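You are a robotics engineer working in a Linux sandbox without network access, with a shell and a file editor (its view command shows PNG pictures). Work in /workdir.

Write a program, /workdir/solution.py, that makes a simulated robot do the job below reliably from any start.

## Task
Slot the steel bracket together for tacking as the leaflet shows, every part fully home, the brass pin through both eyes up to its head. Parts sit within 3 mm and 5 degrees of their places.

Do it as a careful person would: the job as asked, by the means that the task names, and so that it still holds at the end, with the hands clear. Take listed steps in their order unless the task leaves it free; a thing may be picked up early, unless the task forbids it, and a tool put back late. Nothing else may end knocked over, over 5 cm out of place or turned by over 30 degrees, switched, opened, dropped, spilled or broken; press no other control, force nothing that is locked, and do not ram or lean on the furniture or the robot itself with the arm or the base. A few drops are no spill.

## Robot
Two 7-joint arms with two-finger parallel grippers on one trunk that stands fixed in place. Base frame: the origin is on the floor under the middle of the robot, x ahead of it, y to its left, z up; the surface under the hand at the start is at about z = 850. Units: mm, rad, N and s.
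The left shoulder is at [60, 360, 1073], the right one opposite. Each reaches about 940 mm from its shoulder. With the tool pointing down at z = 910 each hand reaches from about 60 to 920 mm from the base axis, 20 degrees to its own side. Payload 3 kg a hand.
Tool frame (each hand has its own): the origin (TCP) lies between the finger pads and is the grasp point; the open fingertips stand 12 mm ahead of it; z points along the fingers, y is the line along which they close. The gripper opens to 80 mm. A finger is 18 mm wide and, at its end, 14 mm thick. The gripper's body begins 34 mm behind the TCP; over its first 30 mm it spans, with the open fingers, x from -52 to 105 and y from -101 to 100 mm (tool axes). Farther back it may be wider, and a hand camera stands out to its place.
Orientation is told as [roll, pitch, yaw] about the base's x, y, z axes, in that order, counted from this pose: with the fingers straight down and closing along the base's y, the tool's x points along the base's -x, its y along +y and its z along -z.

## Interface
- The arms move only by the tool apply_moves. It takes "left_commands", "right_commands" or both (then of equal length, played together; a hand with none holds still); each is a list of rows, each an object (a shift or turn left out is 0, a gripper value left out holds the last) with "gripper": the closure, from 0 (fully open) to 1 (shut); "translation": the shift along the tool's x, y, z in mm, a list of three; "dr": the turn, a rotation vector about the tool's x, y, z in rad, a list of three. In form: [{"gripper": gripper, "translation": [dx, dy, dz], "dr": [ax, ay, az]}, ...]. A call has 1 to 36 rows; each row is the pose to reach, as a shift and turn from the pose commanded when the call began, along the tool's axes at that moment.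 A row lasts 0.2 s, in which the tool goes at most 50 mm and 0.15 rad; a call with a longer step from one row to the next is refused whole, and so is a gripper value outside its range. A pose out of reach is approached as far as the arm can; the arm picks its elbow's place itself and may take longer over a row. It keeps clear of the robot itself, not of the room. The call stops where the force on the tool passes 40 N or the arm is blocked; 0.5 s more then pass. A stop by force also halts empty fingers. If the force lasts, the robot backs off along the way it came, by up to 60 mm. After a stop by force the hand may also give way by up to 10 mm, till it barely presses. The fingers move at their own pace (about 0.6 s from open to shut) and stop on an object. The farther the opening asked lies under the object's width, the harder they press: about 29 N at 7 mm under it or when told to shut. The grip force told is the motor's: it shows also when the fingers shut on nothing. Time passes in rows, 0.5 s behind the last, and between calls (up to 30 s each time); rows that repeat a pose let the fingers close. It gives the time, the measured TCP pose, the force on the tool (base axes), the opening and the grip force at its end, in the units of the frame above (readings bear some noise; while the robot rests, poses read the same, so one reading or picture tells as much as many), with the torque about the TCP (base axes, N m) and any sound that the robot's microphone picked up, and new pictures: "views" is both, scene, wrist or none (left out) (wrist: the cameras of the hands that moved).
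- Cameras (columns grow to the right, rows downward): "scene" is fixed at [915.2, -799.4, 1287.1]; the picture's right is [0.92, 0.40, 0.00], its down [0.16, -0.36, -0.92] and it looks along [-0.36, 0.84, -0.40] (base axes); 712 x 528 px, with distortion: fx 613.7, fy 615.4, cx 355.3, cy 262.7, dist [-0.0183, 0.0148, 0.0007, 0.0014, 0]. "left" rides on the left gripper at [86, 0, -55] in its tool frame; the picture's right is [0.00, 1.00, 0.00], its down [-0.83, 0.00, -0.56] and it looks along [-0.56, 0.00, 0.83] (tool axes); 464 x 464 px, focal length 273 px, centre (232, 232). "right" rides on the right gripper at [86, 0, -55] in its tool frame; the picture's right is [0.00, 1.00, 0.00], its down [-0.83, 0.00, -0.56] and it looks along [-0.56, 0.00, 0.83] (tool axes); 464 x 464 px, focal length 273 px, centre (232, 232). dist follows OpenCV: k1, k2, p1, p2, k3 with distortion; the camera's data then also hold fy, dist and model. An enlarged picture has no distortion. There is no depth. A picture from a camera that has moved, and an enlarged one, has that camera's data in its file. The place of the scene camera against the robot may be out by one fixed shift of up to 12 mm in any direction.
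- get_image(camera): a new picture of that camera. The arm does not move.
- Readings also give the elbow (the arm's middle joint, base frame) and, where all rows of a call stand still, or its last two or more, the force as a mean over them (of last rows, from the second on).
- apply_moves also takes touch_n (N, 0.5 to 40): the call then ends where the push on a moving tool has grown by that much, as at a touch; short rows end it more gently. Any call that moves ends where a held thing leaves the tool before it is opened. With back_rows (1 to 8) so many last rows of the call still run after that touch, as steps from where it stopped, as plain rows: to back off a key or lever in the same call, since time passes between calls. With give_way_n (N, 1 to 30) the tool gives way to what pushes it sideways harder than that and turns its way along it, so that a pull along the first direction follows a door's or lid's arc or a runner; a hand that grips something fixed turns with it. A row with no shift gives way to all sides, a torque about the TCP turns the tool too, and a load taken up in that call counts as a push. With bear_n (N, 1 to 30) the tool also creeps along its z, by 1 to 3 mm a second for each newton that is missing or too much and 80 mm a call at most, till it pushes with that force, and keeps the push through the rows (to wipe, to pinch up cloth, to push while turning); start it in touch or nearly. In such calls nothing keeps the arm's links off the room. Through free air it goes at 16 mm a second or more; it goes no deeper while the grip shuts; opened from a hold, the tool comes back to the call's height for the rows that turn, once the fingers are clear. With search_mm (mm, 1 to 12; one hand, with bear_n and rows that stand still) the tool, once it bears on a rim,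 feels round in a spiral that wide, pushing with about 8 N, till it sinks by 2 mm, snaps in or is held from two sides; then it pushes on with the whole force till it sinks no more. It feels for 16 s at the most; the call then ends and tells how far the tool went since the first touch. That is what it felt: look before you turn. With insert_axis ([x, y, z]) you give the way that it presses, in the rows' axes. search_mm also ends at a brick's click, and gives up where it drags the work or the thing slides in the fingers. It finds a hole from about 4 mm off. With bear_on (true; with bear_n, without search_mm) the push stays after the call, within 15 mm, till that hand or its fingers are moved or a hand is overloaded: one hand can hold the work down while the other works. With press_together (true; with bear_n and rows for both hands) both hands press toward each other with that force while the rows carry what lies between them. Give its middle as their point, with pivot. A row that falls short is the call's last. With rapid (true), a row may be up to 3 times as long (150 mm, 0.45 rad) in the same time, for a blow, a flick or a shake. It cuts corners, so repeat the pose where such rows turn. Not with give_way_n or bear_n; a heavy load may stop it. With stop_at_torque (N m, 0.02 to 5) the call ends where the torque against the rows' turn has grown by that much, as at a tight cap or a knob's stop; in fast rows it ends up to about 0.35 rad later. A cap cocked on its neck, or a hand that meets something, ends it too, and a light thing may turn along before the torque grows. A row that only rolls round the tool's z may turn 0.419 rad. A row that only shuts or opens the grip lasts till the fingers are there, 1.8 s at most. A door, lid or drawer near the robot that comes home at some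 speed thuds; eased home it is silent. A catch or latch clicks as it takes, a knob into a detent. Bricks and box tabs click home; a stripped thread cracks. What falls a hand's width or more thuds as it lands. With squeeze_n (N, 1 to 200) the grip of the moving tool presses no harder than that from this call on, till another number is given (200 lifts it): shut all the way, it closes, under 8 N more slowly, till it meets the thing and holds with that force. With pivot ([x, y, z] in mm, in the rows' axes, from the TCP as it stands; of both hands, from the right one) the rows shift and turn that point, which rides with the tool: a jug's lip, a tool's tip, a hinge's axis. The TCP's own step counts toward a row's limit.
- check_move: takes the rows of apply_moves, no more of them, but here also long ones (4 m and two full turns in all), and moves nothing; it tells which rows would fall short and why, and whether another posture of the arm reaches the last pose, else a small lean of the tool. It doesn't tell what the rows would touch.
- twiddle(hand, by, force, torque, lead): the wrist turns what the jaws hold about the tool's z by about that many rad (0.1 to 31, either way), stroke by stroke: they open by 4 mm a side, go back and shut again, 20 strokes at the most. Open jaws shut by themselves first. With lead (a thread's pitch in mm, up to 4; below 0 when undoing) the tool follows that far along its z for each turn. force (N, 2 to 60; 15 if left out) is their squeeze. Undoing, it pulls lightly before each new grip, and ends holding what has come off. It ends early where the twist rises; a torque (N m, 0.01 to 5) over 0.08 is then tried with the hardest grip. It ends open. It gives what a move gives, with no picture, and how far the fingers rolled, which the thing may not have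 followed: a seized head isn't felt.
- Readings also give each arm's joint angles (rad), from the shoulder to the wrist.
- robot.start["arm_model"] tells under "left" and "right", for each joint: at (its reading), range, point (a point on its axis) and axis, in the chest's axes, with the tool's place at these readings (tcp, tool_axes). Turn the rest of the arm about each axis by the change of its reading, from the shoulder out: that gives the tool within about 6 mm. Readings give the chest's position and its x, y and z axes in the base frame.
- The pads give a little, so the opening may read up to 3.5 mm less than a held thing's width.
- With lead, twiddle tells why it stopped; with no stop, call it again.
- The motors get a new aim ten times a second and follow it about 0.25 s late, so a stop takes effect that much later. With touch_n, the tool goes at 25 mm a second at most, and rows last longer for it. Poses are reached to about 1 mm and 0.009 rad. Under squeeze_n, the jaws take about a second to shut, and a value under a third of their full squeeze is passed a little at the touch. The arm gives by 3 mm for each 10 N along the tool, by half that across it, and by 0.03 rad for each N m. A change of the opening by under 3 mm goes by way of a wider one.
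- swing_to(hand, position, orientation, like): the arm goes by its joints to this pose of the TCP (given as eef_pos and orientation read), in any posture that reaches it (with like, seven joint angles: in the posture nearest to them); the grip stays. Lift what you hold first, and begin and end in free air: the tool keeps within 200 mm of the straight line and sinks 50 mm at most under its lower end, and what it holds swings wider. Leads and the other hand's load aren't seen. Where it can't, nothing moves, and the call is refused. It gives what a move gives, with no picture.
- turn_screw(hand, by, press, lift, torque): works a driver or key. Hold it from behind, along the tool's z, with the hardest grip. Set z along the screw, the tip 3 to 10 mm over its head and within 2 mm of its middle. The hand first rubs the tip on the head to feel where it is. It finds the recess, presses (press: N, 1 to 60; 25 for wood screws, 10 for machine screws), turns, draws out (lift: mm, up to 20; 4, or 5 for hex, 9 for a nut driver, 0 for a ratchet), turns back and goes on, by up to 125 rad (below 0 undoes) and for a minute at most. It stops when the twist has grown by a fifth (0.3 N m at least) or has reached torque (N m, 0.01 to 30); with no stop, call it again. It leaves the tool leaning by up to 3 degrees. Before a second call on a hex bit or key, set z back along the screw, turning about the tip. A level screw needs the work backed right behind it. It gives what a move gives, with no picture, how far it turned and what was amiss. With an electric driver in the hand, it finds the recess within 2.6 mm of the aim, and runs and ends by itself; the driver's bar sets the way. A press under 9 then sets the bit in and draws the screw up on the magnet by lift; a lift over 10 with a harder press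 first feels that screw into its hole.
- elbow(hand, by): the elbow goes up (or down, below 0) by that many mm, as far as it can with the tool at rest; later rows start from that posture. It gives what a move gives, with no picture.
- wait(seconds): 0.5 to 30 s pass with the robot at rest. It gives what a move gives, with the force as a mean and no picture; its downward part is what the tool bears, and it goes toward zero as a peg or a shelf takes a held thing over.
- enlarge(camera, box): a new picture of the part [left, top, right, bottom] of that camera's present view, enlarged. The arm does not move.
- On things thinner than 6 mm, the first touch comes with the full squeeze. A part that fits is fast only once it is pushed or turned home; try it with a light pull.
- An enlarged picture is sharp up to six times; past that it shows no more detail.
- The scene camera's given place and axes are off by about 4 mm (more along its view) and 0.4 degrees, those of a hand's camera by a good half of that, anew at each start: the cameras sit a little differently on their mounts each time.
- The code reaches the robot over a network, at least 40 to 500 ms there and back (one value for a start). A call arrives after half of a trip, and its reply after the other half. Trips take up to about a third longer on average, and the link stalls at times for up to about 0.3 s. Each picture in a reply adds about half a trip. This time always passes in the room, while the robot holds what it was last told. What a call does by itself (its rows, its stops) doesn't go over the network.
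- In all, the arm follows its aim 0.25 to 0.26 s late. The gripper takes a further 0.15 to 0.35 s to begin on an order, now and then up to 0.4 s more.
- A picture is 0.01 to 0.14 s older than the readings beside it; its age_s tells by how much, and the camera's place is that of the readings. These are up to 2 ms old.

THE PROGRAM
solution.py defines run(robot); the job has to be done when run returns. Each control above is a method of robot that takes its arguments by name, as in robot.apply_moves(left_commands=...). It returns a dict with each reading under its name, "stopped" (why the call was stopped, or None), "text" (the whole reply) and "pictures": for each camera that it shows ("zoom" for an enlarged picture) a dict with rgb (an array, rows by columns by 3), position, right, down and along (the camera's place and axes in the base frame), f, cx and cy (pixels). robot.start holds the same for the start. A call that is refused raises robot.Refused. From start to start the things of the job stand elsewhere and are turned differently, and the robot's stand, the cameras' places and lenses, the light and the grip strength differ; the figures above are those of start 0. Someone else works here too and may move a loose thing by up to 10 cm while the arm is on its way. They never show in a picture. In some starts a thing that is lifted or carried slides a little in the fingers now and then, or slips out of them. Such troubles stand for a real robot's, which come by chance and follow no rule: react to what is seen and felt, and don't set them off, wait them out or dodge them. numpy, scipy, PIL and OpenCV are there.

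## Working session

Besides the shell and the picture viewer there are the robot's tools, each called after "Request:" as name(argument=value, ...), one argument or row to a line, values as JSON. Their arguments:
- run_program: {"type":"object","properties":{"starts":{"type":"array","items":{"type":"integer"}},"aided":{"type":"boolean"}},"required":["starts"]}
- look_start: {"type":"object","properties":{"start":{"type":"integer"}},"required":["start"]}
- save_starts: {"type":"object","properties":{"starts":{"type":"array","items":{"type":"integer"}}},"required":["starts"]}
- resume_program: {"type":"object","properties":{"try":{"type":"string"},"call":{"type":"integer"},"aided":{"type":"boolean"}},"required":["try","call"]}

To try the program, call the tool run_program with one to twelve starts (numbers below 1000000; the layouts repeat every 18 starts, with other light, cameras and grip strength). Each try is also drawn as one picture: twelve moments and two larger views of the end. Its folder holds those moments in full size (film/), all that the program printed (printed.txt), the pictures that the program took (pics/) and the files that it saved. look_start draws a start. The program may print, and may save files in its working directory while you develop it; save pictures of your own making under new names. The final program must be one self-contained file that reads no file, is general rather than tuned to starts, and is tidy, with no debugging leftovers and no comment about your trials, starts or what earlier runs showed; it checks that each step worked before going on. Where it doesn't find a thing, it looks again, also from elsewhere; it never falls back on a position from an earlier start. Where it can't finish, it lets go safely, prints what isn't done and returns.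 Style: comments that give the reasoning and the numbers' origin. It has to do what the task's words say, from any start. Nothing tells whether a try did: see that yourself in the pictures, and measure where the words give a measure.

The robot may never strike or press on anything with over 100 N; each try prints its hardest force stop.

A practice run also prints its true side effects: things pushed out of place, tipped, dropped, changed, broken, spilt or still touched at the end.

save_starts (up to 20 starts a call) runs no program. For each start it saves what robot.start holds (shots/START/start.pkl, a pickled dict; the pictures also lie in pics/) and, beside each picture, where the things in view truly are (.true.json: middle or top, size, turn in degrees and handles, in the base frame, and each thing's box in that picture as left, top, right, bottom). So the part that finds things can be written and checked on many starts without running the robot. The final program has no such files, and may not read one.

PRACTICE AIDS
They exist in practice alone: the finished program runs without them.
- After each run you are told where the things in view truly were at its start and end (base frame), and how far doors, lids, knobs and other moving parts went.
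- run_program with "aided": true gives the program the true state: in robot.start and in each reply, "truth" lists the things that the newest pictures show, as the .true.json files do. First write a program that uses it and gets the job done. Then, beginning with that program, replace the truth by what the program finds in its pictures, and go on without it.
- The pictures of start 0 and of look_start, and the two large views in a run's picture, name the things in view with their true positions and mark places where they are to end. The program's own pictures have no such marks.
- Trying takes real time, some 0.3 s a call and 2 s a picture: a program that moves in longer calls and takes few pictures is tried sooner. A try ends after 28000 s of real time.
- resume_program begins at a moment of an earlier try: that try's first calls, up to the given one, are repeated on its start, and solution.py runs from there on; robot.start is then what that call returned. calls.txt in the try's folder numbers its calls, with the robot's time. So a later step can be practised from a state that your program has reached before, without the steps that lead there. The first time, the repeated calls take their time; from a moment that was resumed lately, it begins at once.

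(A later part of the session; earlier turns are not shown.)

```bash
cd /workdir; cat dev/p3_vision.py dev/p5_arm.py
```

```text
# ---------------------------------------------------------------------------
# Vision: the edges of a solid are drawn into the pictures, and its pose is
# moved until they lie on the pictures' edges. A "body" is a shape and its pose.
# ---------------------------------------------------------------------------
FOUND = 0.38    # support: a true pose has 0.5 to 0.9 of its edges confirmed, a false one under 0.3


def edge_field(image):
    """Each pixel's edge as a vector at twice its angle (so that the sign of the
    contrast drops out), of length near 1 on the crest of any clear edge."""
    xx = yy = xy = 0
    # Steel against wood differs more in hue than in brightness.
    for channel in (image.mean(2), 1.5 * (image[..., 0] - image[..., 2])):
        gx, gy = (cv2.Sobel(channel, cv2.CV_32F, *d, scale=1 / 8) for d in ((1, 0), (0, 1)))
        xx, yy, xy = xx + gx * gx, yy + gy * gy, xy + gx * gy
    energy = xx + yy + 1e-6
    noise = max(0.35 ** 2, float(np.percentile(energy, 40)))
    crest = energy / cv2.dilate(energy, np.ones((3, 3), np.uint8))
    return np.dstack([xx - yy, 2 * xy]) * (crest / (energy + 25 * noise))[..., None]


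def doubled(normals):
    return np.c_[normals[:, 0] ** 2 - normals[:, 1] ** 2, 2 * normals[:, 0] * normals[:, 1]]


class Picture:
    """A hand camera's picture. `mount` is the correction of the camera's given pose."""

    def __init__(self, data, mount):
        u, _, vt = np.linalg.svd(np.column_stack([data["right"], data["down"], data["along"]]))
        self.given = shift(*data["position"])
        self.given[:3, :3] = u @ vt
        self.mount = mount
        self.blockers = []      # the hand's own fingers
        self.f, self.centre = float(data["f"]), np.array([data["cx"], data["cy"]], float)
        self.rgb = np.asarray(data["rgb"])
        self.size = np.array(self.rgb.shape[1::-1])
        # The square root evens out the contrast of dark and light areas.
        self.image = cv2.GaussianBlur(16 * np.sqrt(self.rgb.astype(np.float32) + 4), (0, 0), 0.7)

    @property
    def pose(self):
        return self.given @ self.mount

    def field(self):
        return edge_field(self.image)

    def project(self, points, pose=None):
        p = apply(inv(self.pose if pose is None else pose), points)
        return self.centre + self.f * p[..., :2] / np.maximum(p[..., 2:], 1.0)

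    def sample(self, uv, image=None):
        uv = uv.astype(np.float32) - 0.5     # pixel centres lie at half numbers
        return cv2.remap(self.image if image is None else image, uv[..., 0], uv[..., 1],
                         cv2.INTER_LINEAR, borderMode=cv2.BORDER_REPLICATE)

    def shows(self, points, others=(), border=4):
        """Which points are inside the picture and not behind one of the other bodies."""
        uv, eye = self.project(points), self.pose[:3, 3]
        seen = ((uv > border) & (uv < self.size - border)).all(1)
        for shape, T in list(others) + self.blockers:
            for prism in shape:
                k = np.flatnonzero(seen)
                seen[k] = ~prism.hides(T, eye, points[k])
        return seen


class Edges:
    """The edges of a shape that one picture should show, as points with normals."""

    def __init__(self, picture, shape, T, others):
        self.picture = picture
        rows = np.vstack([prism.edges for prism in shape])
        to_eye = apply(inv(T), picture.pose[:3, 3]) - rows[:, :3]
        front1 = (rows[:, 6:9] * to_eye).sum(1) > 0
        front2 = (rows[:, 9:12] * to_eye).sum(1) > 0
        keep = (front1 != front2) | (front1 & (rows[:, 12] > 0))
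        # An edge seen end on has no direction in the picture.
        keep &= np.abs((rows[:, 3:6] * to_eye).sum(1)) < 0.97 * norm(to_eye, axis=1)
        rows = rows[keep]
        lifted = apply(T, rows[:, :3] + 0.15 * (rows[:, 6:9] + rows[:, 9:12]))
        rows = rows[picture.shows(lifted, [(shape, T)] + list(others))]
        self.points = rows[:, :3]
        self.uv = picture.project(apply(T, self.points))
        along = picture.project(apply(T, self.points + 0.2 * rows[:, 3:6])) - self.uv
        length = norm(along, axis=1)[:, None] + 1e-9
        self.normal = along[:, ::-1] / length * [-1, 1]
        self.stride = along / length * np.clip(length * 2, 0.6, 3)
        self.scale = picture.f / apply(inv(picture.pose) @ T, self.points)[:, 2]    # px a mm

    def offsets(self, T, pose=None):
        """How far (px) the edges move along their normals if the shape is at T."""
        return ((self.picture.project(apply(T, self.points), pose) - self.uv) * self.normal).sum(1)

    def weights(self, T, spans):
        """How much each point tells of a shift along the axes that have a span, from 0 to 1."""
        return norm([self.offsets(T @ shift(*axis)) / self.scale
                     for axis, span in zip(np.eye(3), spans) if span], axis=0)

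    def match(self, spread):
        """The picture's edge within about `spread` mm of each point: its offset (px) and merit."""
        sigma = np.maximum(spread * self.scale, 1.2)[:, None]
        reach = int(np.clip(2.5 * np.median(sigma) + 3, 7, 60))
        steps = np.arange(-2 * reach - 1, 2 * reach + 2) / 2
        line = self.uv[:, None] + steps[:, None] * self.normal[:, None]
        colour = np.mean([self.picture.sample(line + k * self.stride[:, None])
                          for k in (-2, -1, 0, 1, 2)], 0)
        change, steps = colour[:, 2:] - colour[:, :-2], steps[1:-1]
        g = np.hypot(change.mean(2), 1.5 * (change[..., 0] - change[..., 2]))
        noise = max(0.35, float(np.percentile(g, 30)))
        peak = np.zeros(g.shape, bool)
        peak[:, 1:-1] = (g[:, 1:-1] >= g[:, :-2]) & (g[:, 1:-1] > g[:, 2:])
        merit = peak * g ** 2 / (g ** 2 + (5 * noise) ** 2) * np.exp(-0.5 * (steps / sigma) ** 2)
        # A ripple on the flank of a stronger edge does not count.
        merit *= (g / (cv2.dilate(g, np.ones((1, 7), np.uint8)) + 1e-6)) ** 2
        rows, k = np.arange(len(g)), np.clip(merit.argmax(1), 1, g.shape[1] - 2)
        before, at, after = g[rows, k - 1], g[rows, k], g[rows, k + 1]
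        fine = 0.25 * (before - after) / np.minimum(before - 2 * at + after, -1e-6)
        return steps[k] + np.clip(fine, -0.5, 0.5), merit[rows, k]


def edges_in(pictures, shape, T, others):
    found = [Edges(p, shape, T, others) for p in pictures]
    return [e for e in found if len(e.points) >= 4]


def search(pictures, shape, T, others, spans, step):
    """The best pose on a grid around T, and its mean edge score.

    spans: how far each of its six numbers may be out; step: the grid's width in mm.
    """
    radius = max(norm(prism.edges[:, :3], axis=1).max() for prism in shape)
    steps = [step] * 3 + [1.5 * step / radius] * 3
    axes = [np.arange(-round(s / d), round(s / d) + 1) * d for s, d in zip(spans, steps)]
    twists = np.stack(np.meshgrid(*axes), -1).reshape(-1, 6)
    poses = np.tile(np.eye(4), (len(twists), 1, 1))
    poses[:, :3, :3] = Rotation.from_rotvec(twists[:, 3:]).as_matrix()
    poses[:, :3, 3] = twists[:, :3]
    poses = T @ poses
    total, count = np.zeros(len(poses)), 1
    for e in edges_in(pictures, shape, T, others):
        picture, thin = e.picture, 1 + len(e.points) * len(poses) // 2_000_000
        sigma = max(0.7, 0.5 * step * np.median(e.scale))
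        field = cv2.GaussianBlur(picture.field, (0, 0), sigma) * np.hypot(1, 1.4 * sigma)
        seen = (inv(picture.pose) @ poses).astype(np.float32)
        p = e.points[::thin].astype(np.float32) @ seen[:, :3, :3].transpose(0, 2, 1) + seen[:, None, :3, 3]
        uv = picture.centre.astype(np.float32) + picture.f * p[..., :2] / np.maximum(p[..., 2:], 1)
        u, v = (np.clip(uv[..., k], 0, picture.size[k] - 1).astype(np.int32) for k in (0, 1))
        weights = e.weights(T, spans)
        total += thin * np.einsum("pnk,nk->p", field[v, u], (doubled(e.normal) * weights[:, None])[::thin])
        count += weights.sum()
    best = np.argmax(total - 1e-6 * norm(twists / steps, axis=1))
    return poses[best], total[best] / count


def refine(pictures, shape, T, others, freedom, spreads=(1.0, 0.5, 0.3, 0.2)):
    """Draws the pose T onto the edges. freedom: how far each of its six numbers may be out."""
    start, freedom = T, np.maximum(freedom, 1e-5)
    for spread in spreads:
        sets = edges_in(pictures, shape, T, others)
        if not sets:
            break
        target, merit = np.concatenate([e.match(spread) for e in sets], axis=1)
        sigma = np.concatenate([np.maximum(spread * e.scale, 1.0) for e in sets]) * 0.6
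        nudges = np.array([0.1, 0.1, 0.1, 0.002, 0.002, 0.002])
        J = np.column_stack([np.concatenate([e.offsets(T @ from_twist(d)) for e in sets])
                             for d in np.diag(nudges)]) / nudges
        so_far, step = to_twist(inv(start) @ T), np.zeros(6)
        for _ in range(6):
            weight = merit / sigma ** 2 / (1 + ((target - J @ step) / sigma) ** 2) ** 2
            step = np.linalg.solve(J.T @ (J * weight[:, None]) + np.diag(freedom ** -2.0),
                                   J.T @ (weight * target) - so_far / freedom ** 2)
        T = T @ from_twist(step)
    return T


def support(pictures, shape, T, others, spans=(1, 1, 1)):
    """The share of the shape's edges in view that the pictures confirm."""
    confirmed, expected = 0, 10     # a handful of chance edges is no find
    for e in edges_in(pictures, shape, T, others):
        weights = e.weights(T, spans)
        confirmed, expected = confirmed + e.match(0.3)[1] @ weights, expected + weights.sum()
    return confirmed / expected


def exposure(pictures, thing, others):
    """The share of the thing's edge points that the pictures should show; about 0.4 at best."""
    return sum(len(e.points) for e in edges_in(pictures, *thing.body, others)) / len(thing.edges)


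def fit(pictures, shape, T, others, spans, slack=(0.3, 0.3, 0.3, 0.001, 0.001, 0.001)):
    """The pose within the spans of T that suits the pictures best, and its support."""
    spans = np.array(spans, float)
    step = max(0.8, spans[:3].max() / 8)
    T = search(pictures, shape, T, others, spans, step)[0]
    if step > 1.3:
        T = search(pictures, shape, T, others, spans / 4, step / 2)[0]
    T = refine(pictures, shape, T, others, np.maximum(spans / 2, slack))
    return T, support(pictures, shape, T, others)


def solve_mount(pictures, T, others):
    """The camera's true seat on the hand, from pictures of the plate (near T) from all sides."""
    shape, found = SHAPES["plate"], []
    for picture in pictures:
        own, quality = fit([picture], shape, T, others, (9, 9, 0, 0, 0, 0.03), (5, 5, 5, 0.02, 0.02, 0.02))
        if quality > FOUND:
            edges = Edges(picture, shape, own, others)
            found.append((edges, *edges.match(0.2)))
    if len(found) < 2:
        return None
    # Unknowns: the plate's x, y and yaw, and the mount, which the task puts at 2 to 3 mm
    # and a quarter of a degree out.
    expected = np.array([20, 20, 0.1, 2, 2, 2, 0.004, 0.004, 0.004])

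    def plate(v):
        return T @ flat(v[0], v[1], 0, v[2])

    def residuals(v):
        return np.concatenate([v / expected] + [
            (e.offsets(plate(v), e.picture.given @ from_twist(v[3:])) - at) * np.sqrt(merit)
            for e, at, merit in found])
    v = least_squares(residuals, np.zeros(9), loss="soft_l1", f_scale=0.4, x_scale=expected).x
    return from_twist(v[3:]), plate(v)


# ---------------------------------------------------------------------------
# The arms.
# ---------------------------------------------------------------------------
DOWN = np.diag([-1.0, 1.0, -1.0, 1.0])     # the tool at orientation [0, 0, 0]
FULL_GAP = 80.0
TIP = 12.0              # fingertips ahead of the TCP
LENS = shift(85.6, 0, -54.7) @ turn(y=-0.597) @ turn(z=PI / 2)     # the camera on the hand, nominally
STRETCH = 692.0         # shoulder to wrist: check_move finds the arm stretched at 695


def tool_down(x, y, z, yaw, lean=(0.0, 0.0)):
    """A tool pose. lean: the way that the fingers point off the vertical, its length in rad."""
    return shift(x, y, z) @ turn(lean[1], -lean[0]) @ turn(z=yaw) @ DOWN


@functools.lru_cache(maxsize=None)
def fingers(gap):
    """Both fingers in the tool frame: the pad, and the shank that slants outward behind it."""
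    side = [(0, TIP), (0, -7), (9, -22), (9, -35), (26, -35), (26, -22), (14.5, -7), (14.5, TIP)]
    outline = np.array(side, float) + [gap / 2, 0]
    frame = np.array([[0, 0, 1, 0], [1, 0, 0, 0], [0, 1, 0, 0], [0, 0, 0, 1.0]])
    return [Prism(outline, -9, 9, frame=half @ frame, step=4.0) for half in HALF_TURNS]


# The rest of the hand, from the task's figures and side views: the body, the
# box on its back, the camera on its stalk, and the round flange.
HAND = [
    Prism([(19, -34), (-19, -34), (-27, -75), (-32, -130), (32, -130), (27, -75)], -101, 101,
          frame=turn(x=PI / 2), step=8.0),
    block(26, 36, -82, -45, x=-40, step=8.0),
    Prism([(96, -50), (73, -67), (28, -88), (28, -100), (85, -87), (109, -70)], -14, 14,
          frame=turn(x=PI / 2), step=8.0),
    Prism(circle(110, n=12), -200, -105, step=25.0)]


class Trouble(Exception):
    """A step did not work; the message says how."""


class Arm:
    def __init__(self, robot, side):
        self.robot, self.side = robot, side
        start = robot.start
        self.shoulder = np.array(start["chest position"]) + (
            np.array(start["arm_model"][side]["point"][0]) @ np.array(start["chest axes"]))
        # The last joint's range is lopsided; this is its middle, as a turn from the arm's plane.
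        self.mid_twist = 0.78 if side == "right" else -0.78
        self.mount = np.eye(4)
        self.calibrated = False
        self.part = None        # the thing in the fingers
        self.grip = None        # and its pose in the tool frame
        self.bias = np.zeros(3)
        self._read(start)
        self.aim = self.pose    # rows count from the commanded pose, so it is kept here
        self._align(Picture(start["pictures"][side], self.mount), 1.0)

    def _read(self, reply):
        def get(name):
            return reply[f"{self.side}_{name}"]
        self.pose = shift(*(get("eef_pos") + self.bias))
        self.pose[:3, :3] = Rotation.from_euler("xyz", get("orientation")).as_matrix()
        self.pose = self.pose @ DOWN
        self.force = np.array(reply.get(f"{self.side}_mean force", get("wrist_force")), float)
        self.gap = float(get("finger_gap"))
        if self.part:
            self.part.T = self.pose @ self.grip

    def _align(self, picture, share):
        """The pose reading is about 1 mm out against the camera's place, which is the finer of the two."""
        tool = picture.given @ inv(LENS)
        change = share * (tool[:3, 3] - self.pose[:3, 3])
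        self.bias, self.aim, self.pose = self.bias + change, shift(*change) @ self.aim, tool
        if self.part:
            self.part.T = self.pose @ self.grip

    # -- reach ---------------------------------------------------------------
    def posture(self, T):
        """Wrist point, forearm direction, mm of stretch to spare, rad of twist to spare.

        Lengths are those of arm_model: upper arm 327, forearm 393, the wrist
        point 207 behind the TCP and 88 to the side. The elbow is taken to be up.
        """
        z = T[:3, 2]
        behind = T[:3, 3] - 207 * z
        wrist = behind - 88 * unit((behind - self.shoulder) * [1, 1, 0])
        for _ in range(2):
            span = norm(wrist - self.shoulder)
            out = (wrist - self.shoulder) / span
            bend = np.arccos(np.clip((393 ** 2 + span ** 2 - 327 ** 2) / (2 * 393 * span), -1, 1))
            forearm = np.cos(bend + 0.21) * out - np.sin(bend + 0.21) * unit(UP - out[2] * out)
            link = unit(forearm - (forearm @ z) * z)
            wrist = behind - 88 * link
        twist = np.arctan2(-link @ T[:3, 1], -link @ T[:3, 0])
        span = norm(wrist - self.shoulder)
        # Near the robot's own trunk, or with the tool in line with the forearm, it moves badly.
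        cramped = min(span - 280, 600 * (0.96 - forearm @ z))
        return wrist, forearm, min(STRETCH - span, cramped), 2.65 - abs(wrap(twist - self.mid_twist))

    def reaches(self, *poses):
        return all(min(self.posture(T)[2:]) >= 0 for T in poses)

    def bearing(self, point):
        """The angle of the level direction from the shoulder to the point."""
        return np.arctan2(point[1] - self.shoulder[1], point[0] - self.shoulder[0])

    def distance(self, points):
        return norm(np.asarray(points)[..., :2] - self.shoulder[:2], axis=-1)

    def drawn_in(self, T):
        """The pose, moved toward the shoulder as far as the arm's length asks."""
        for _ in range(3):
            wrist = self.posture(T)[0]
            excess = norm(wrist - self.shoulder) - STRETCH
            if excess <= 0:
                break
            T = shift(*-(excess + 1) * level(self.bearing(wrist))) @ T
        return T

    def coordinates(self, T):
        """Position, yaw and lean, with the yaw counted so that it never crosses the joint's stop."""
        z = T[:3, 2]
        lean = unit(z[:2]) * np.arccos(np.clip(-z[2], -1, 1))
        yaw = heading(inv(turn(lean[1], -lean[0])) @ T @ DOWN)
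        middle = self.bearing(T[:3, 3] - 207 * z) + self.mid_twist
        return np.r_[T[:3, 3], middle + wrap(yaw - middle), lean]

    # -- moving --------------------------------------------------------------
    def play(self, poses, gap=None, pressing=False, **options):
        """One call through these poses. Returns why it was stopped, or None."""
        rows = []
        for T in poses:
            twist = to_twist(inv(self.aim) @ T)
            rows.append({"translation": twist[:3].tolist(), "dr": twist[3:].tolist()})
        if gap is not None:
            rows[0]["gripper"] = float(np.clip(1 - gap / FULL_GAP, 0, 1))
        reply = self.robot.apply_moves(**{f"{self.side}_commands": rows}, **options)
        self._read(reply)
        self.reply = reply
        # The motors' aim moves in steps of 1 mm and 0.009 rad. Small differences are those
        # steps and are averaged; after a stop or a large difference the reading is the aim,
        # unless the arm is being made to give.
        error = to_twist(inv(poses[-1]) @ self.pose)
        share = np.full(6, 0.25)
        if pressing and not reply["stopped"]:
            share[:] = 0
        elif norm(error[3:]) > 0.015:
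            share[:] = 1
        elif reply["stopped"] or "bear_n" in options or norm(error[:3]) > 2:
            share[:3] = 1
        self.aim = poses[-1] @ from_twist(share * error)
        return reply["stopped"]

    def path(self, waypoints, step):
        """Poses through the waypoints, with a gentle start and end to each leg."""
        poses, here = [], self.coordinates(self.aim)
        for T in waypoints:
            there = self.coordinates(T)
            d = there - here
            length = max(norm(d[:3]) / step, norm(d[3:]) / 0.13)
            count = int(np.ceil(length + 1)) if length > 0.5 else 1
            speeds = np.ones(count)
            speeds[[0, -1]] = 0.5
            for s in np.cumsum(speeds) / speeds.sum():
                c = here + s * d
                poses.append(tool_down(*c[:4], c[4:]))
            here = there
        return poses

    def move(self, *waypoints, step=40.0, rest=0, gap=None, **options):
        """Moves through the waypoints; `rest` more rows let the arm settle."""
        poses = self.path(waypoints, step)
        poses = [self.drawn_in(T) if step > 30 else T for T in poses[:-1]] + poses[-1:] * (1 + rest)
        for k in range(0, len(poses), 36):
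            stopped = self.play(poses[k:k + 36], gap, **options)
            if stopped:
                return stopped
            if norm(self.pose[:3, 3] - poses[k:k + 36][-1][:3, 3]) > 15:
                return "the arm fell short"
        return None

    def set_gap(self, gap):
        self.play([self.aim], gap)

    # -- looking -------------------------------------------------------------
    def picture(self, points=None):
        """A new picture; with points, enlarged as far as keeps them all in it."""
        whole = self.robot.start["pictures"][self.side]
        size, box = len(whole["rgb"]), None
        if points is not None:
            p = apply(inv(self.pose @ LENS @ self.mount), points)
            uv = np.clip(size / 2 + whole["f"] * p[:, :2] / np.maximum(p[:, 2:], 1), 0, size)
            side = int(np.clip(np.ptp(uv, axis=0).max() + 24, size / 6, size))
            corner = np.clip((uv.min(0) + uv.max(0) - side) / 2, 0, size - side).astype(int)
            if side < 0.9 * size:
                box = [int(v) for v in (*corner, *(corner + side))]
        if box:
            data = self.robot.enlarge(camera=self.side, box=box)["pictures"]["zoom"]
        else:
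            data = self.robot.get_image(camera=self.side)["pictures"][self.side]
        picture = Picture(data, self.mount)
        self._align(picture, 0.5)
        picture.blockers = [(fingers(round(self.gap)) + HAND[:1], self.pose)]
        return picture

    def facing(self, point, distance, yaw, lean):
        """The tool pose that has the point in the middle of the picture."""
        R = tool_down(0, 0, 0, yaw, lean)
        return shift(*(point - apply(R @ LENS, [0, 0, distance]))) @ R
```

```bash
cd /workdir; cat dev/p6_plan.py dev/p7_bench.py
```

```text
# ---------------------------------------------------------------------------
# Planning: which arm takes a part, and how.
# ---------------------------------------------------------------------------
ROOMY = 20.0        # more room than this is not measured


@functools.lru_cache(maxsize=None)
def hand_points(gap):
    return np.vstack([prism.edges[:, :3] for prism in fingers(gap) + HAND])


class Room:
    """Tells how near the hand and the wrist come to these things and to the table."""

    def __init__(self, things):
        self.things = [(thing, thing.points) for thing in things]

    def __call__(self, arm, T, gap):
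        gap = round(gap)
        wrist, forearm = arm.posture(T)[:2]
        hand = apply(T, hand_points(gap))
        # The wrist and the forearm are taken as balls of 62 mm radius.
        balls = np.vstack([wrist - np.outer([0, 60, 120, 180], forearm), apply(T, [0, 0, -207])])
        points, radii = np.vstack([hand, balls]), np.r_[np.zeros(len(hand)), np.full(len(balls), 62)]
        low, high = (points - radii[:, None]).min(0) - ROOMY, (points + radii[:, None]).max(0) + ROOMY
        room = min(ROOMY, low[2] + ROOMY - TABLE_Z)
        for thing, corners in self.things:
            if (corners.max(0) < low).any() or (corners.min(0) > high).any():
                continue
            near = (points[:, 2] - radii < corners[:, 2].max() + room)
            if near.any():
                for prism in thing.shape:
                    room = min(room, (prism.distance(thing.T, points[near], room + radii[near])
                                      - radii[near]).min())
            for prism in fingers(gap) + HAND:
                room = min(room, prism.distance(T, corners, room).min())
        return room

    def blinds(self, arm, T):
        """Whether something stands between the hand's camera and its TCP."""
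        eye = (T @ LENS)[:3, 3]
        return any(prism.hides(thing.T, eye, T[None, :3, 3])[0] for thing, corners in self.things
                   if corners[:, 2].max() > T[2, 3] for prism in thing.shape)


# A hold: where the TCP lies in the part's frame, the tool's yaw there, the width between
# the pads, and a cost that ranks the holds of one kind.
Hold = collections.namedtuple("Hold", "point yaw width cost")
HOLDS = {
    # The pads end 12 mm under the TCP and are flat up to 7 mm above it.
    "web": [Hold((0, 0, 39), 0, SHEET, 0)],
    "rib": [Hold((0, 0, 38), 0, SHEET, 0)],
    # No finger fits between a gusset and the webs, so it is held beyond their ends.
    "gusset": [Hold((7, 0, 23), yaw, SHEET, 0) for yaw in (0, PI)],
    "lug": [Hold((0, 0, 35), 0, SHEET, 0)],
    # Off its middle, so that the fingertips pass between two ribs.
    "deck": [Hold((x, 0, 7), 0, 56, 0) for x in (-15, 15)],
    # A leaning hand needs a higher hold; those beside the axis suit a boss on its side.
    "boss": [Hold((0, 0, 14), 0, 24, 0), Hold((0, 0, 17.5), 0, 24, 3)]
    + [Hold((x, 0, 10.5), 0, 24, 6) for x in (-4.5, 4.5)],
    # By the head, best with the point toward the camera.
    "pin": [Hold((-12, 0, 2), PI, 20, 0), Hold((-12, 0, 2), 0, 20, 12)],
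}
PIN_BY_ITS_ENDS = [Hold((13.5, 0, 4.5), yaw, 67, 0) for yaw in (-PI / 2, PI / 2)]
Plan = collections.namedtuple("Plan", "cost arm turned grip width goal")


def opening(width):
    """The gap for going down round a part: 8 mm to spare on each side."""
    return min(width + 16, FULL_GAP)


def lean_of(T):
    return np.arccos(np.clip(-T[2, 2], -1, 1))


def plan_transfer(arms, thing, goals, obstacles, holds=None):
    """The easiest way to bring the thing to one of the goals (poses), or None."""
    room, known = Room(obstacles), {}

    def strain(arm, T, gap):
        """The cost of going straight down to this tool pose; infinite if it cannot be done."""
        key = (arm.side, gap, (np.round(T, 2) + 0.0).tobytes())
        if key not in known:
            stretch, twist = np.min([arm.posture(raised(T, h))[2:] for h in (0, 80)], axis=0)
            spare = room(arm, T, gap) if min(stretch, twist) >= 0 else 0
            if spare > 1:
                spare = min(spare, *(room(arm, raised(T, h), gap) for h in (15, 35, 60)))
            known[key] = np.inf if spare <= 1 else (
                12 * max(0, 1 / spare - 1 / 7) + 0.1 * max(0, 20 - stretch) + 6 * max(0, 0.3 - twist)
                + 20 * room.blinds(arm, T))
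        return known[key]

    takes = []
    for hold, symmetry in itertools.product(holds or HOLDS[thing.kind], SYMMETRIES[thing.kind]):
        turned = thing.T @ symmetry
        for pitch in np.radians(np.arange(-140, 141, 5)):
            tool = flat(*hold.point, hold.yaw) @ turn(y=pitch) @ DOWN
            T = turned @ tool
            # Beyond 0.9 rad the hand's back would be on the table; the jaws stay level.
            if lean_of(T) < 0.9 and abs(T[2, 1]) < 0.13:
                takes.append((hold.cost + 15 * lean_of(T), turned, tool, hold.width))
    best = Plan(np.inf, *[None] * 5)
    for base, turned, tool, width in sorted(takes, key=lambda take: take[0]):
        if base >= best.cost:
            break
        for arm in arms:
            take = turned @ tool
            cost = base + 0.5 * (not arm.calibrated) + strain(arm, take, opening(width))
            for goal in goals if cost < best.cost else []:
                put = goal @ tool
                if lean_of(put) < 0.9:
                    total = cost + 5 * lean_of(put) + 0.5 * abs(arm.coordinates(put)[3] - arm.coordinates(take)[3])
                    if total < best.cost:
                        total += strain(arm, put, width + 10)
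                    if total < best.cost:
                        best = Plan(total, arm, turned, inv(tool), width, goal)
    return best if best.arm else None


# ---------------------------------------------------------------------------
# The plate is often too far off for upright hands. It is too wide to grip, so a
# fingertip hooks into one of its holes and tows it.
# ---------------------------------------------------------------------------
EASY_REACH = 750.0      # from the shoulder; an upright hand gets to 765 at carrying height
LEG = 110.0             # the fingertip creeps out of the hole over about twice this way
PLATE_RIM = np.vstack([a + np.outer(np.arange(8) / 8, b - a) for a, b in zip(
    rectangle(200, 130), np.roll(rectangle(200, 130), -1, 0))])


def towed(T, hole, route, step=12.0):
    """The plate's poses while this hole (plate frame) is drawn through the route's points.

    It trails like a cart on a shaft; 105 mm is the shaft's length as measured.
    """
    here, yaw, poses = apply(T, [*hole, 0])[:2], heading(T), []
    for there in route:
        way = np.asarray(there)[:2] - here
        count = int(norm(way) / step) + 1
        for _ in range(count):
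            here = here + way / count
            off = np.arctan2(way[1], way[0]) - yaw - np.arctan2(hole[1], hole[0])
            yaw += np.sin(off) * norm(way) / count / 105
            poses.append((*here, yaw))
    poses = np.array(poses)
    cos, sin = np.cos(poses[:, 2]), np.sin(poses[:, 2])
    poses[:, :2] -= np.c_[cos * hole[0] - sin * hole[1], sin * hole[0] + cos * hole[1]]
    return poses


def outside(poses, point, half=(100, 65)):
    """How far the point lies outside a rectangle at each of these (x, y, yaw)."""
    d, cos, sin = np.asarray(point)[:2] - poses[:, :2], np.cos(poses[:, 2]), np.sin(poses[:, 2])
    beyond = np.abs(np.c_[cos * d[:, 0] + sin * d[:, 1], cos * d[:, 1] - sin * d[:, 0]]) - half
    return norm(np.maximum(beyond, 0), axis=1) + np.minimum(beyond.max(1), 0)


def hook_pose(point, bearing, flip, roll):
    """The tool pose with one open finger's lowest edge at the point, 30 degrees aslant.

    The roll lifts the other finger 7 mm clear. The edge sinks deepest (4 mm) when
    it is 4 mm short of the hole's middle.
    """
    R = tool_down(0, 0, 0, bearing + flip, 0.52 * level(bearing)) @ turn(x=roll)
    corners = apply(R, [[x, y, TIP] for x in (-9, 9) for y in (-47.25, 47.25)])
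    return shift(*(point - 4 * level(bearing) - corners[corners[:, 2].argmin()])) @ R


# ---------------------------------------------------------------------------
# What is known of the bench, and moving and looking about it.
# ---------------------------------------------------------------------------
HIDDEN = 0.08       # exposure under which a picture tells nothing of a thing


def in_plane(T, normal, slide, spin):
    """Spans for a body at T that can slide and spin in the plane with this normal."""
    along = np.abs(normal @ T[:3, :3]) > 0.8
    return np.r_[~along * slide, along * spin]


class Lost(Trouble):
    """A thing is not where it was last seen."""

    def __init__(self, thing):
        super().__init__(f"the {thing.kind} is not where it was")
        self.thing = thing


class Bench:
    def __init__(self, robot):
        self.arms = [Arm(robot, "right"), Arm(robot, "left")]
        self.rack = self.plate = None
        self.fixed, self.parts = [], []     # rack, leaflet and so on; the kit without the plate
        self.views = []

    def things(self, *but):
        return [t for t in self.fixed + [self.plate] + self.parts if t and t not in but]

    def bodies(self, *but):
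        return [t.body for t in self.things(*but) if t.kind != "fixtures"]

    # -- moving --------------------------------------------------------------
    def overhead(self, arm, T):
        """T, raised till the hand and its load are 20 mm above everything in the kit."""
        top = max([t.points[:, 2].max() for t in self.parts if t is not arm.part] + [TABLE_Z + 40])
        points = hand_points(FULL_GAP)
        if arm.part:
            points = np.vstack([points, apply(arm.grip, arm.part.edges)])
        return raised(T, max(0.0, top + 20 - apply(T, points)[:, 2].min()))

    def travel(self, arm, T, **options):
        """Goes up, across and down to T, round the leaflet if need be."""
        for other in self.arms:
            if other is not arm:
                self.stand_by(other)
        start, end = self.overhead(arm, arm.aim), self.overhead(arm, T)

        def nearer(pose):
            return shift(*-130 * level(arm.bearing(pose[:3, 3])), ) @ raised(pose, 30)
        routes = [[], [nearer(start)], [nearer(end)], [nearer(start), nearer(end)]]
        room = Room(self.things(arm.part))
        best = (-np.inf, [])
        for route in routes:
            poses = arm.path([start] + route + [end], 60)
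            poses = [arm.drawn_in(p) for p in poses if p[2, 3] > min(start[2, 3], end[2, 3]) - 1]
            best = max(best, (min(room(arm, p, arm.gap) for p in poses), route), key=lambda r: r[0])
            if best[0] > 12:
                break
        route = [start] * bool(start[2, 3] > arm.aim[2, 3] + 1) + best[1] + [end] * bool(end[2, 3] > T[2, 3] + 1)
        self.expect(arm, arm.move(*route, T, **options))

    def expect(self, arm, stopped):
        if stopped:
            raise Trouble(f"the {arm.side} arm did not get there ({stopped})")

    def stand_by(self, arm):
        """Takes the arm up and to its own side, out of the other's way."""
        rest = tool_down(380, 1.3 * arm.shoulder[1], TABLE_Z + 300, 0)
        if norm(arm.pose[:3, 3] - rest[:3, 3]) > 30:
            above = arm.drawn_in(raised(arm.aim, max(0.0, TABLE_Z + 210 - arm.aim[2, 3])))
            self.expect(arm, arm.move(self.overhead(arm, arm.aim), above, rest))

    # -- looking -------------------------------------------------------------
    def viewpoint(self, arm, point, twist, distance, leans=(0, 0.15, 0.3, 0.45, 0.6), lowest=0.0):
        """A free pose that faces the point, the hand turned by twist from the arm's line."""
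        bearing, room = arm.bearing(point), Room(self.things(arm.part))
        for further, lean in itertools.product((0, 50, 100, 150), leans):
            T = arm.facing(point, distance + further, bearing + twist, lean * level(bearing))
            if (T[2, 3] >= lowest and np.allclose(self.overhead(arm, T), T) and arm.reaches(T)
                    and room(arm, T, FULL_GAP) >= ROOMY):
                return T
        return None

    def look(self, arm, T, points=None):
        self.travel(arm, T, rest=3, gap=None if arm.part else FULL_GAP)
        return arm.picture(points)

    def calibrate(self, arm):
        """Finds the camera's true seat by looking at the plate with the hand turned all round."""
        if arm.calibrated:
            return
        pictures, sign = [], np.sign(arm.mid_twist)
        for twist, distance in ((-1.4, 230), (0, 400), (0, 220), (1.5, 230), (3.0, 230)):
            T = self.viewpoint(arm, self.plate.place, sign * twist, distance)
            if T is not None:
                pictures.append(self.look(arm, T, self.plate.points))
        solved = solve_mount(pictures, self.plate.T, self.bodies(self.plate))
        note("mount", arm.side, len(pictures), solved and to_twist(solved[0]))
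        if solved is None:
            raise Lost(self.plate)
        arm.mount[:], arm.calibrated = solved[0], True
        self.place_plate(solved[1])

    def place_plate(self, T):
        """What is seated goes with the plate."""
        for part in self.parts:
            if part.seat is not None:
                part.T = T @ inv(self.plate.T) @ part.T
        self.plate.T = T

    def sight(self, pictures, thing, slide=7.0, spin=0.08):
        """Measures a resting thing anew, near where it was. Returns how far its height seems out."""
        round_ = thing.kind == "boss" and abs(thing.T[2, 2]) > 0.8
        spans = in_plane(thing.T, UP, slide, 0 if round_ else spin)
        # From one picture, height and pitch are known better beforehand than they can be seen.
        if thing is self.plate:
            slack = (1, 1, 1, 1e-4, 1e-4, 1e-4)
        elif thing.kind in RAIL_LENGTH:     # it may lean between its rails
            slack = (1, 1, 0.03, 0.03, 1e-4, 1e-4)
        else:
            slack = (0.03, 0.03, 0.03, 0.002, 0.002, 0.002)
        others = self.bodies(thing)
        seen = exposure(pictures, thing, others)
        if seen < HIDDEN:
            note("hidden", thing.kind, seen)
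            return thing.T
        T, quality = fit(pictures, thing.shape, thing.T, others, spans, slack)
        note("sight", thing.kind, to_twist(inv(thing.T) @ T), quality, "exposure", seen)
        if quality < FOUND:
            raise Lost(thing)
        if thing is self.plate:
            self.place_plate(raised(T, TABLE_Z + SLAB - T[2, 3]))
        else:
            thing.T = T
        return T

    def sight_load(self, arm, pictures):
        """Measures how the part lies in the fingers: it may have slid between the pads."""
        part, T = arm.part, arm.pose @ arm.grip
        others, across = self.bodies(part), arm.pose[:3, 1]
        if exposure(pictures, part, others) < HIDDEN:
            return note("load hidden", exposure(pictures, part, others))
        # A sheet is seen edge on, so only its corners tell where it is between the pads. Each
        # further freedom is therefore granted only if the corners then fit clearly better.
        plane = in_plane(T, across, 1, 0)
        slack = np.where(in_plane(T, across, 1, 1) > 0, [0.25] * 3 + [0.002] * 3, [0.5] * 3 + [0.004] * 3)
        found = refine(pictures, part.shape, T, others, slack)
        best = support(pictures, part.shape, found, others, plane)
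        said = ["%.2f" % best]
        for spans, lead in ((plane * (7, 7, 0, 0, 0, 0), 0.05), (plane * 7, 0.12)):
            other = fit(pictures, part.shape, T, others, spans, slack)[0]
            quality = support(pictures, part.shape, other, others, plane)
            said += [to_twist(inv(T) @ other)[[0, 2, 4]], quality]
            if quality > best + lead:
                found, best = other, quality
        quality = support(pictures, part.shape, found, others)
        note("load", part.kind, to_twist(inv(T) @ found), quality, "|", *said)
        part.T, arm.grip = found, inv(arm.pose) @ found
```

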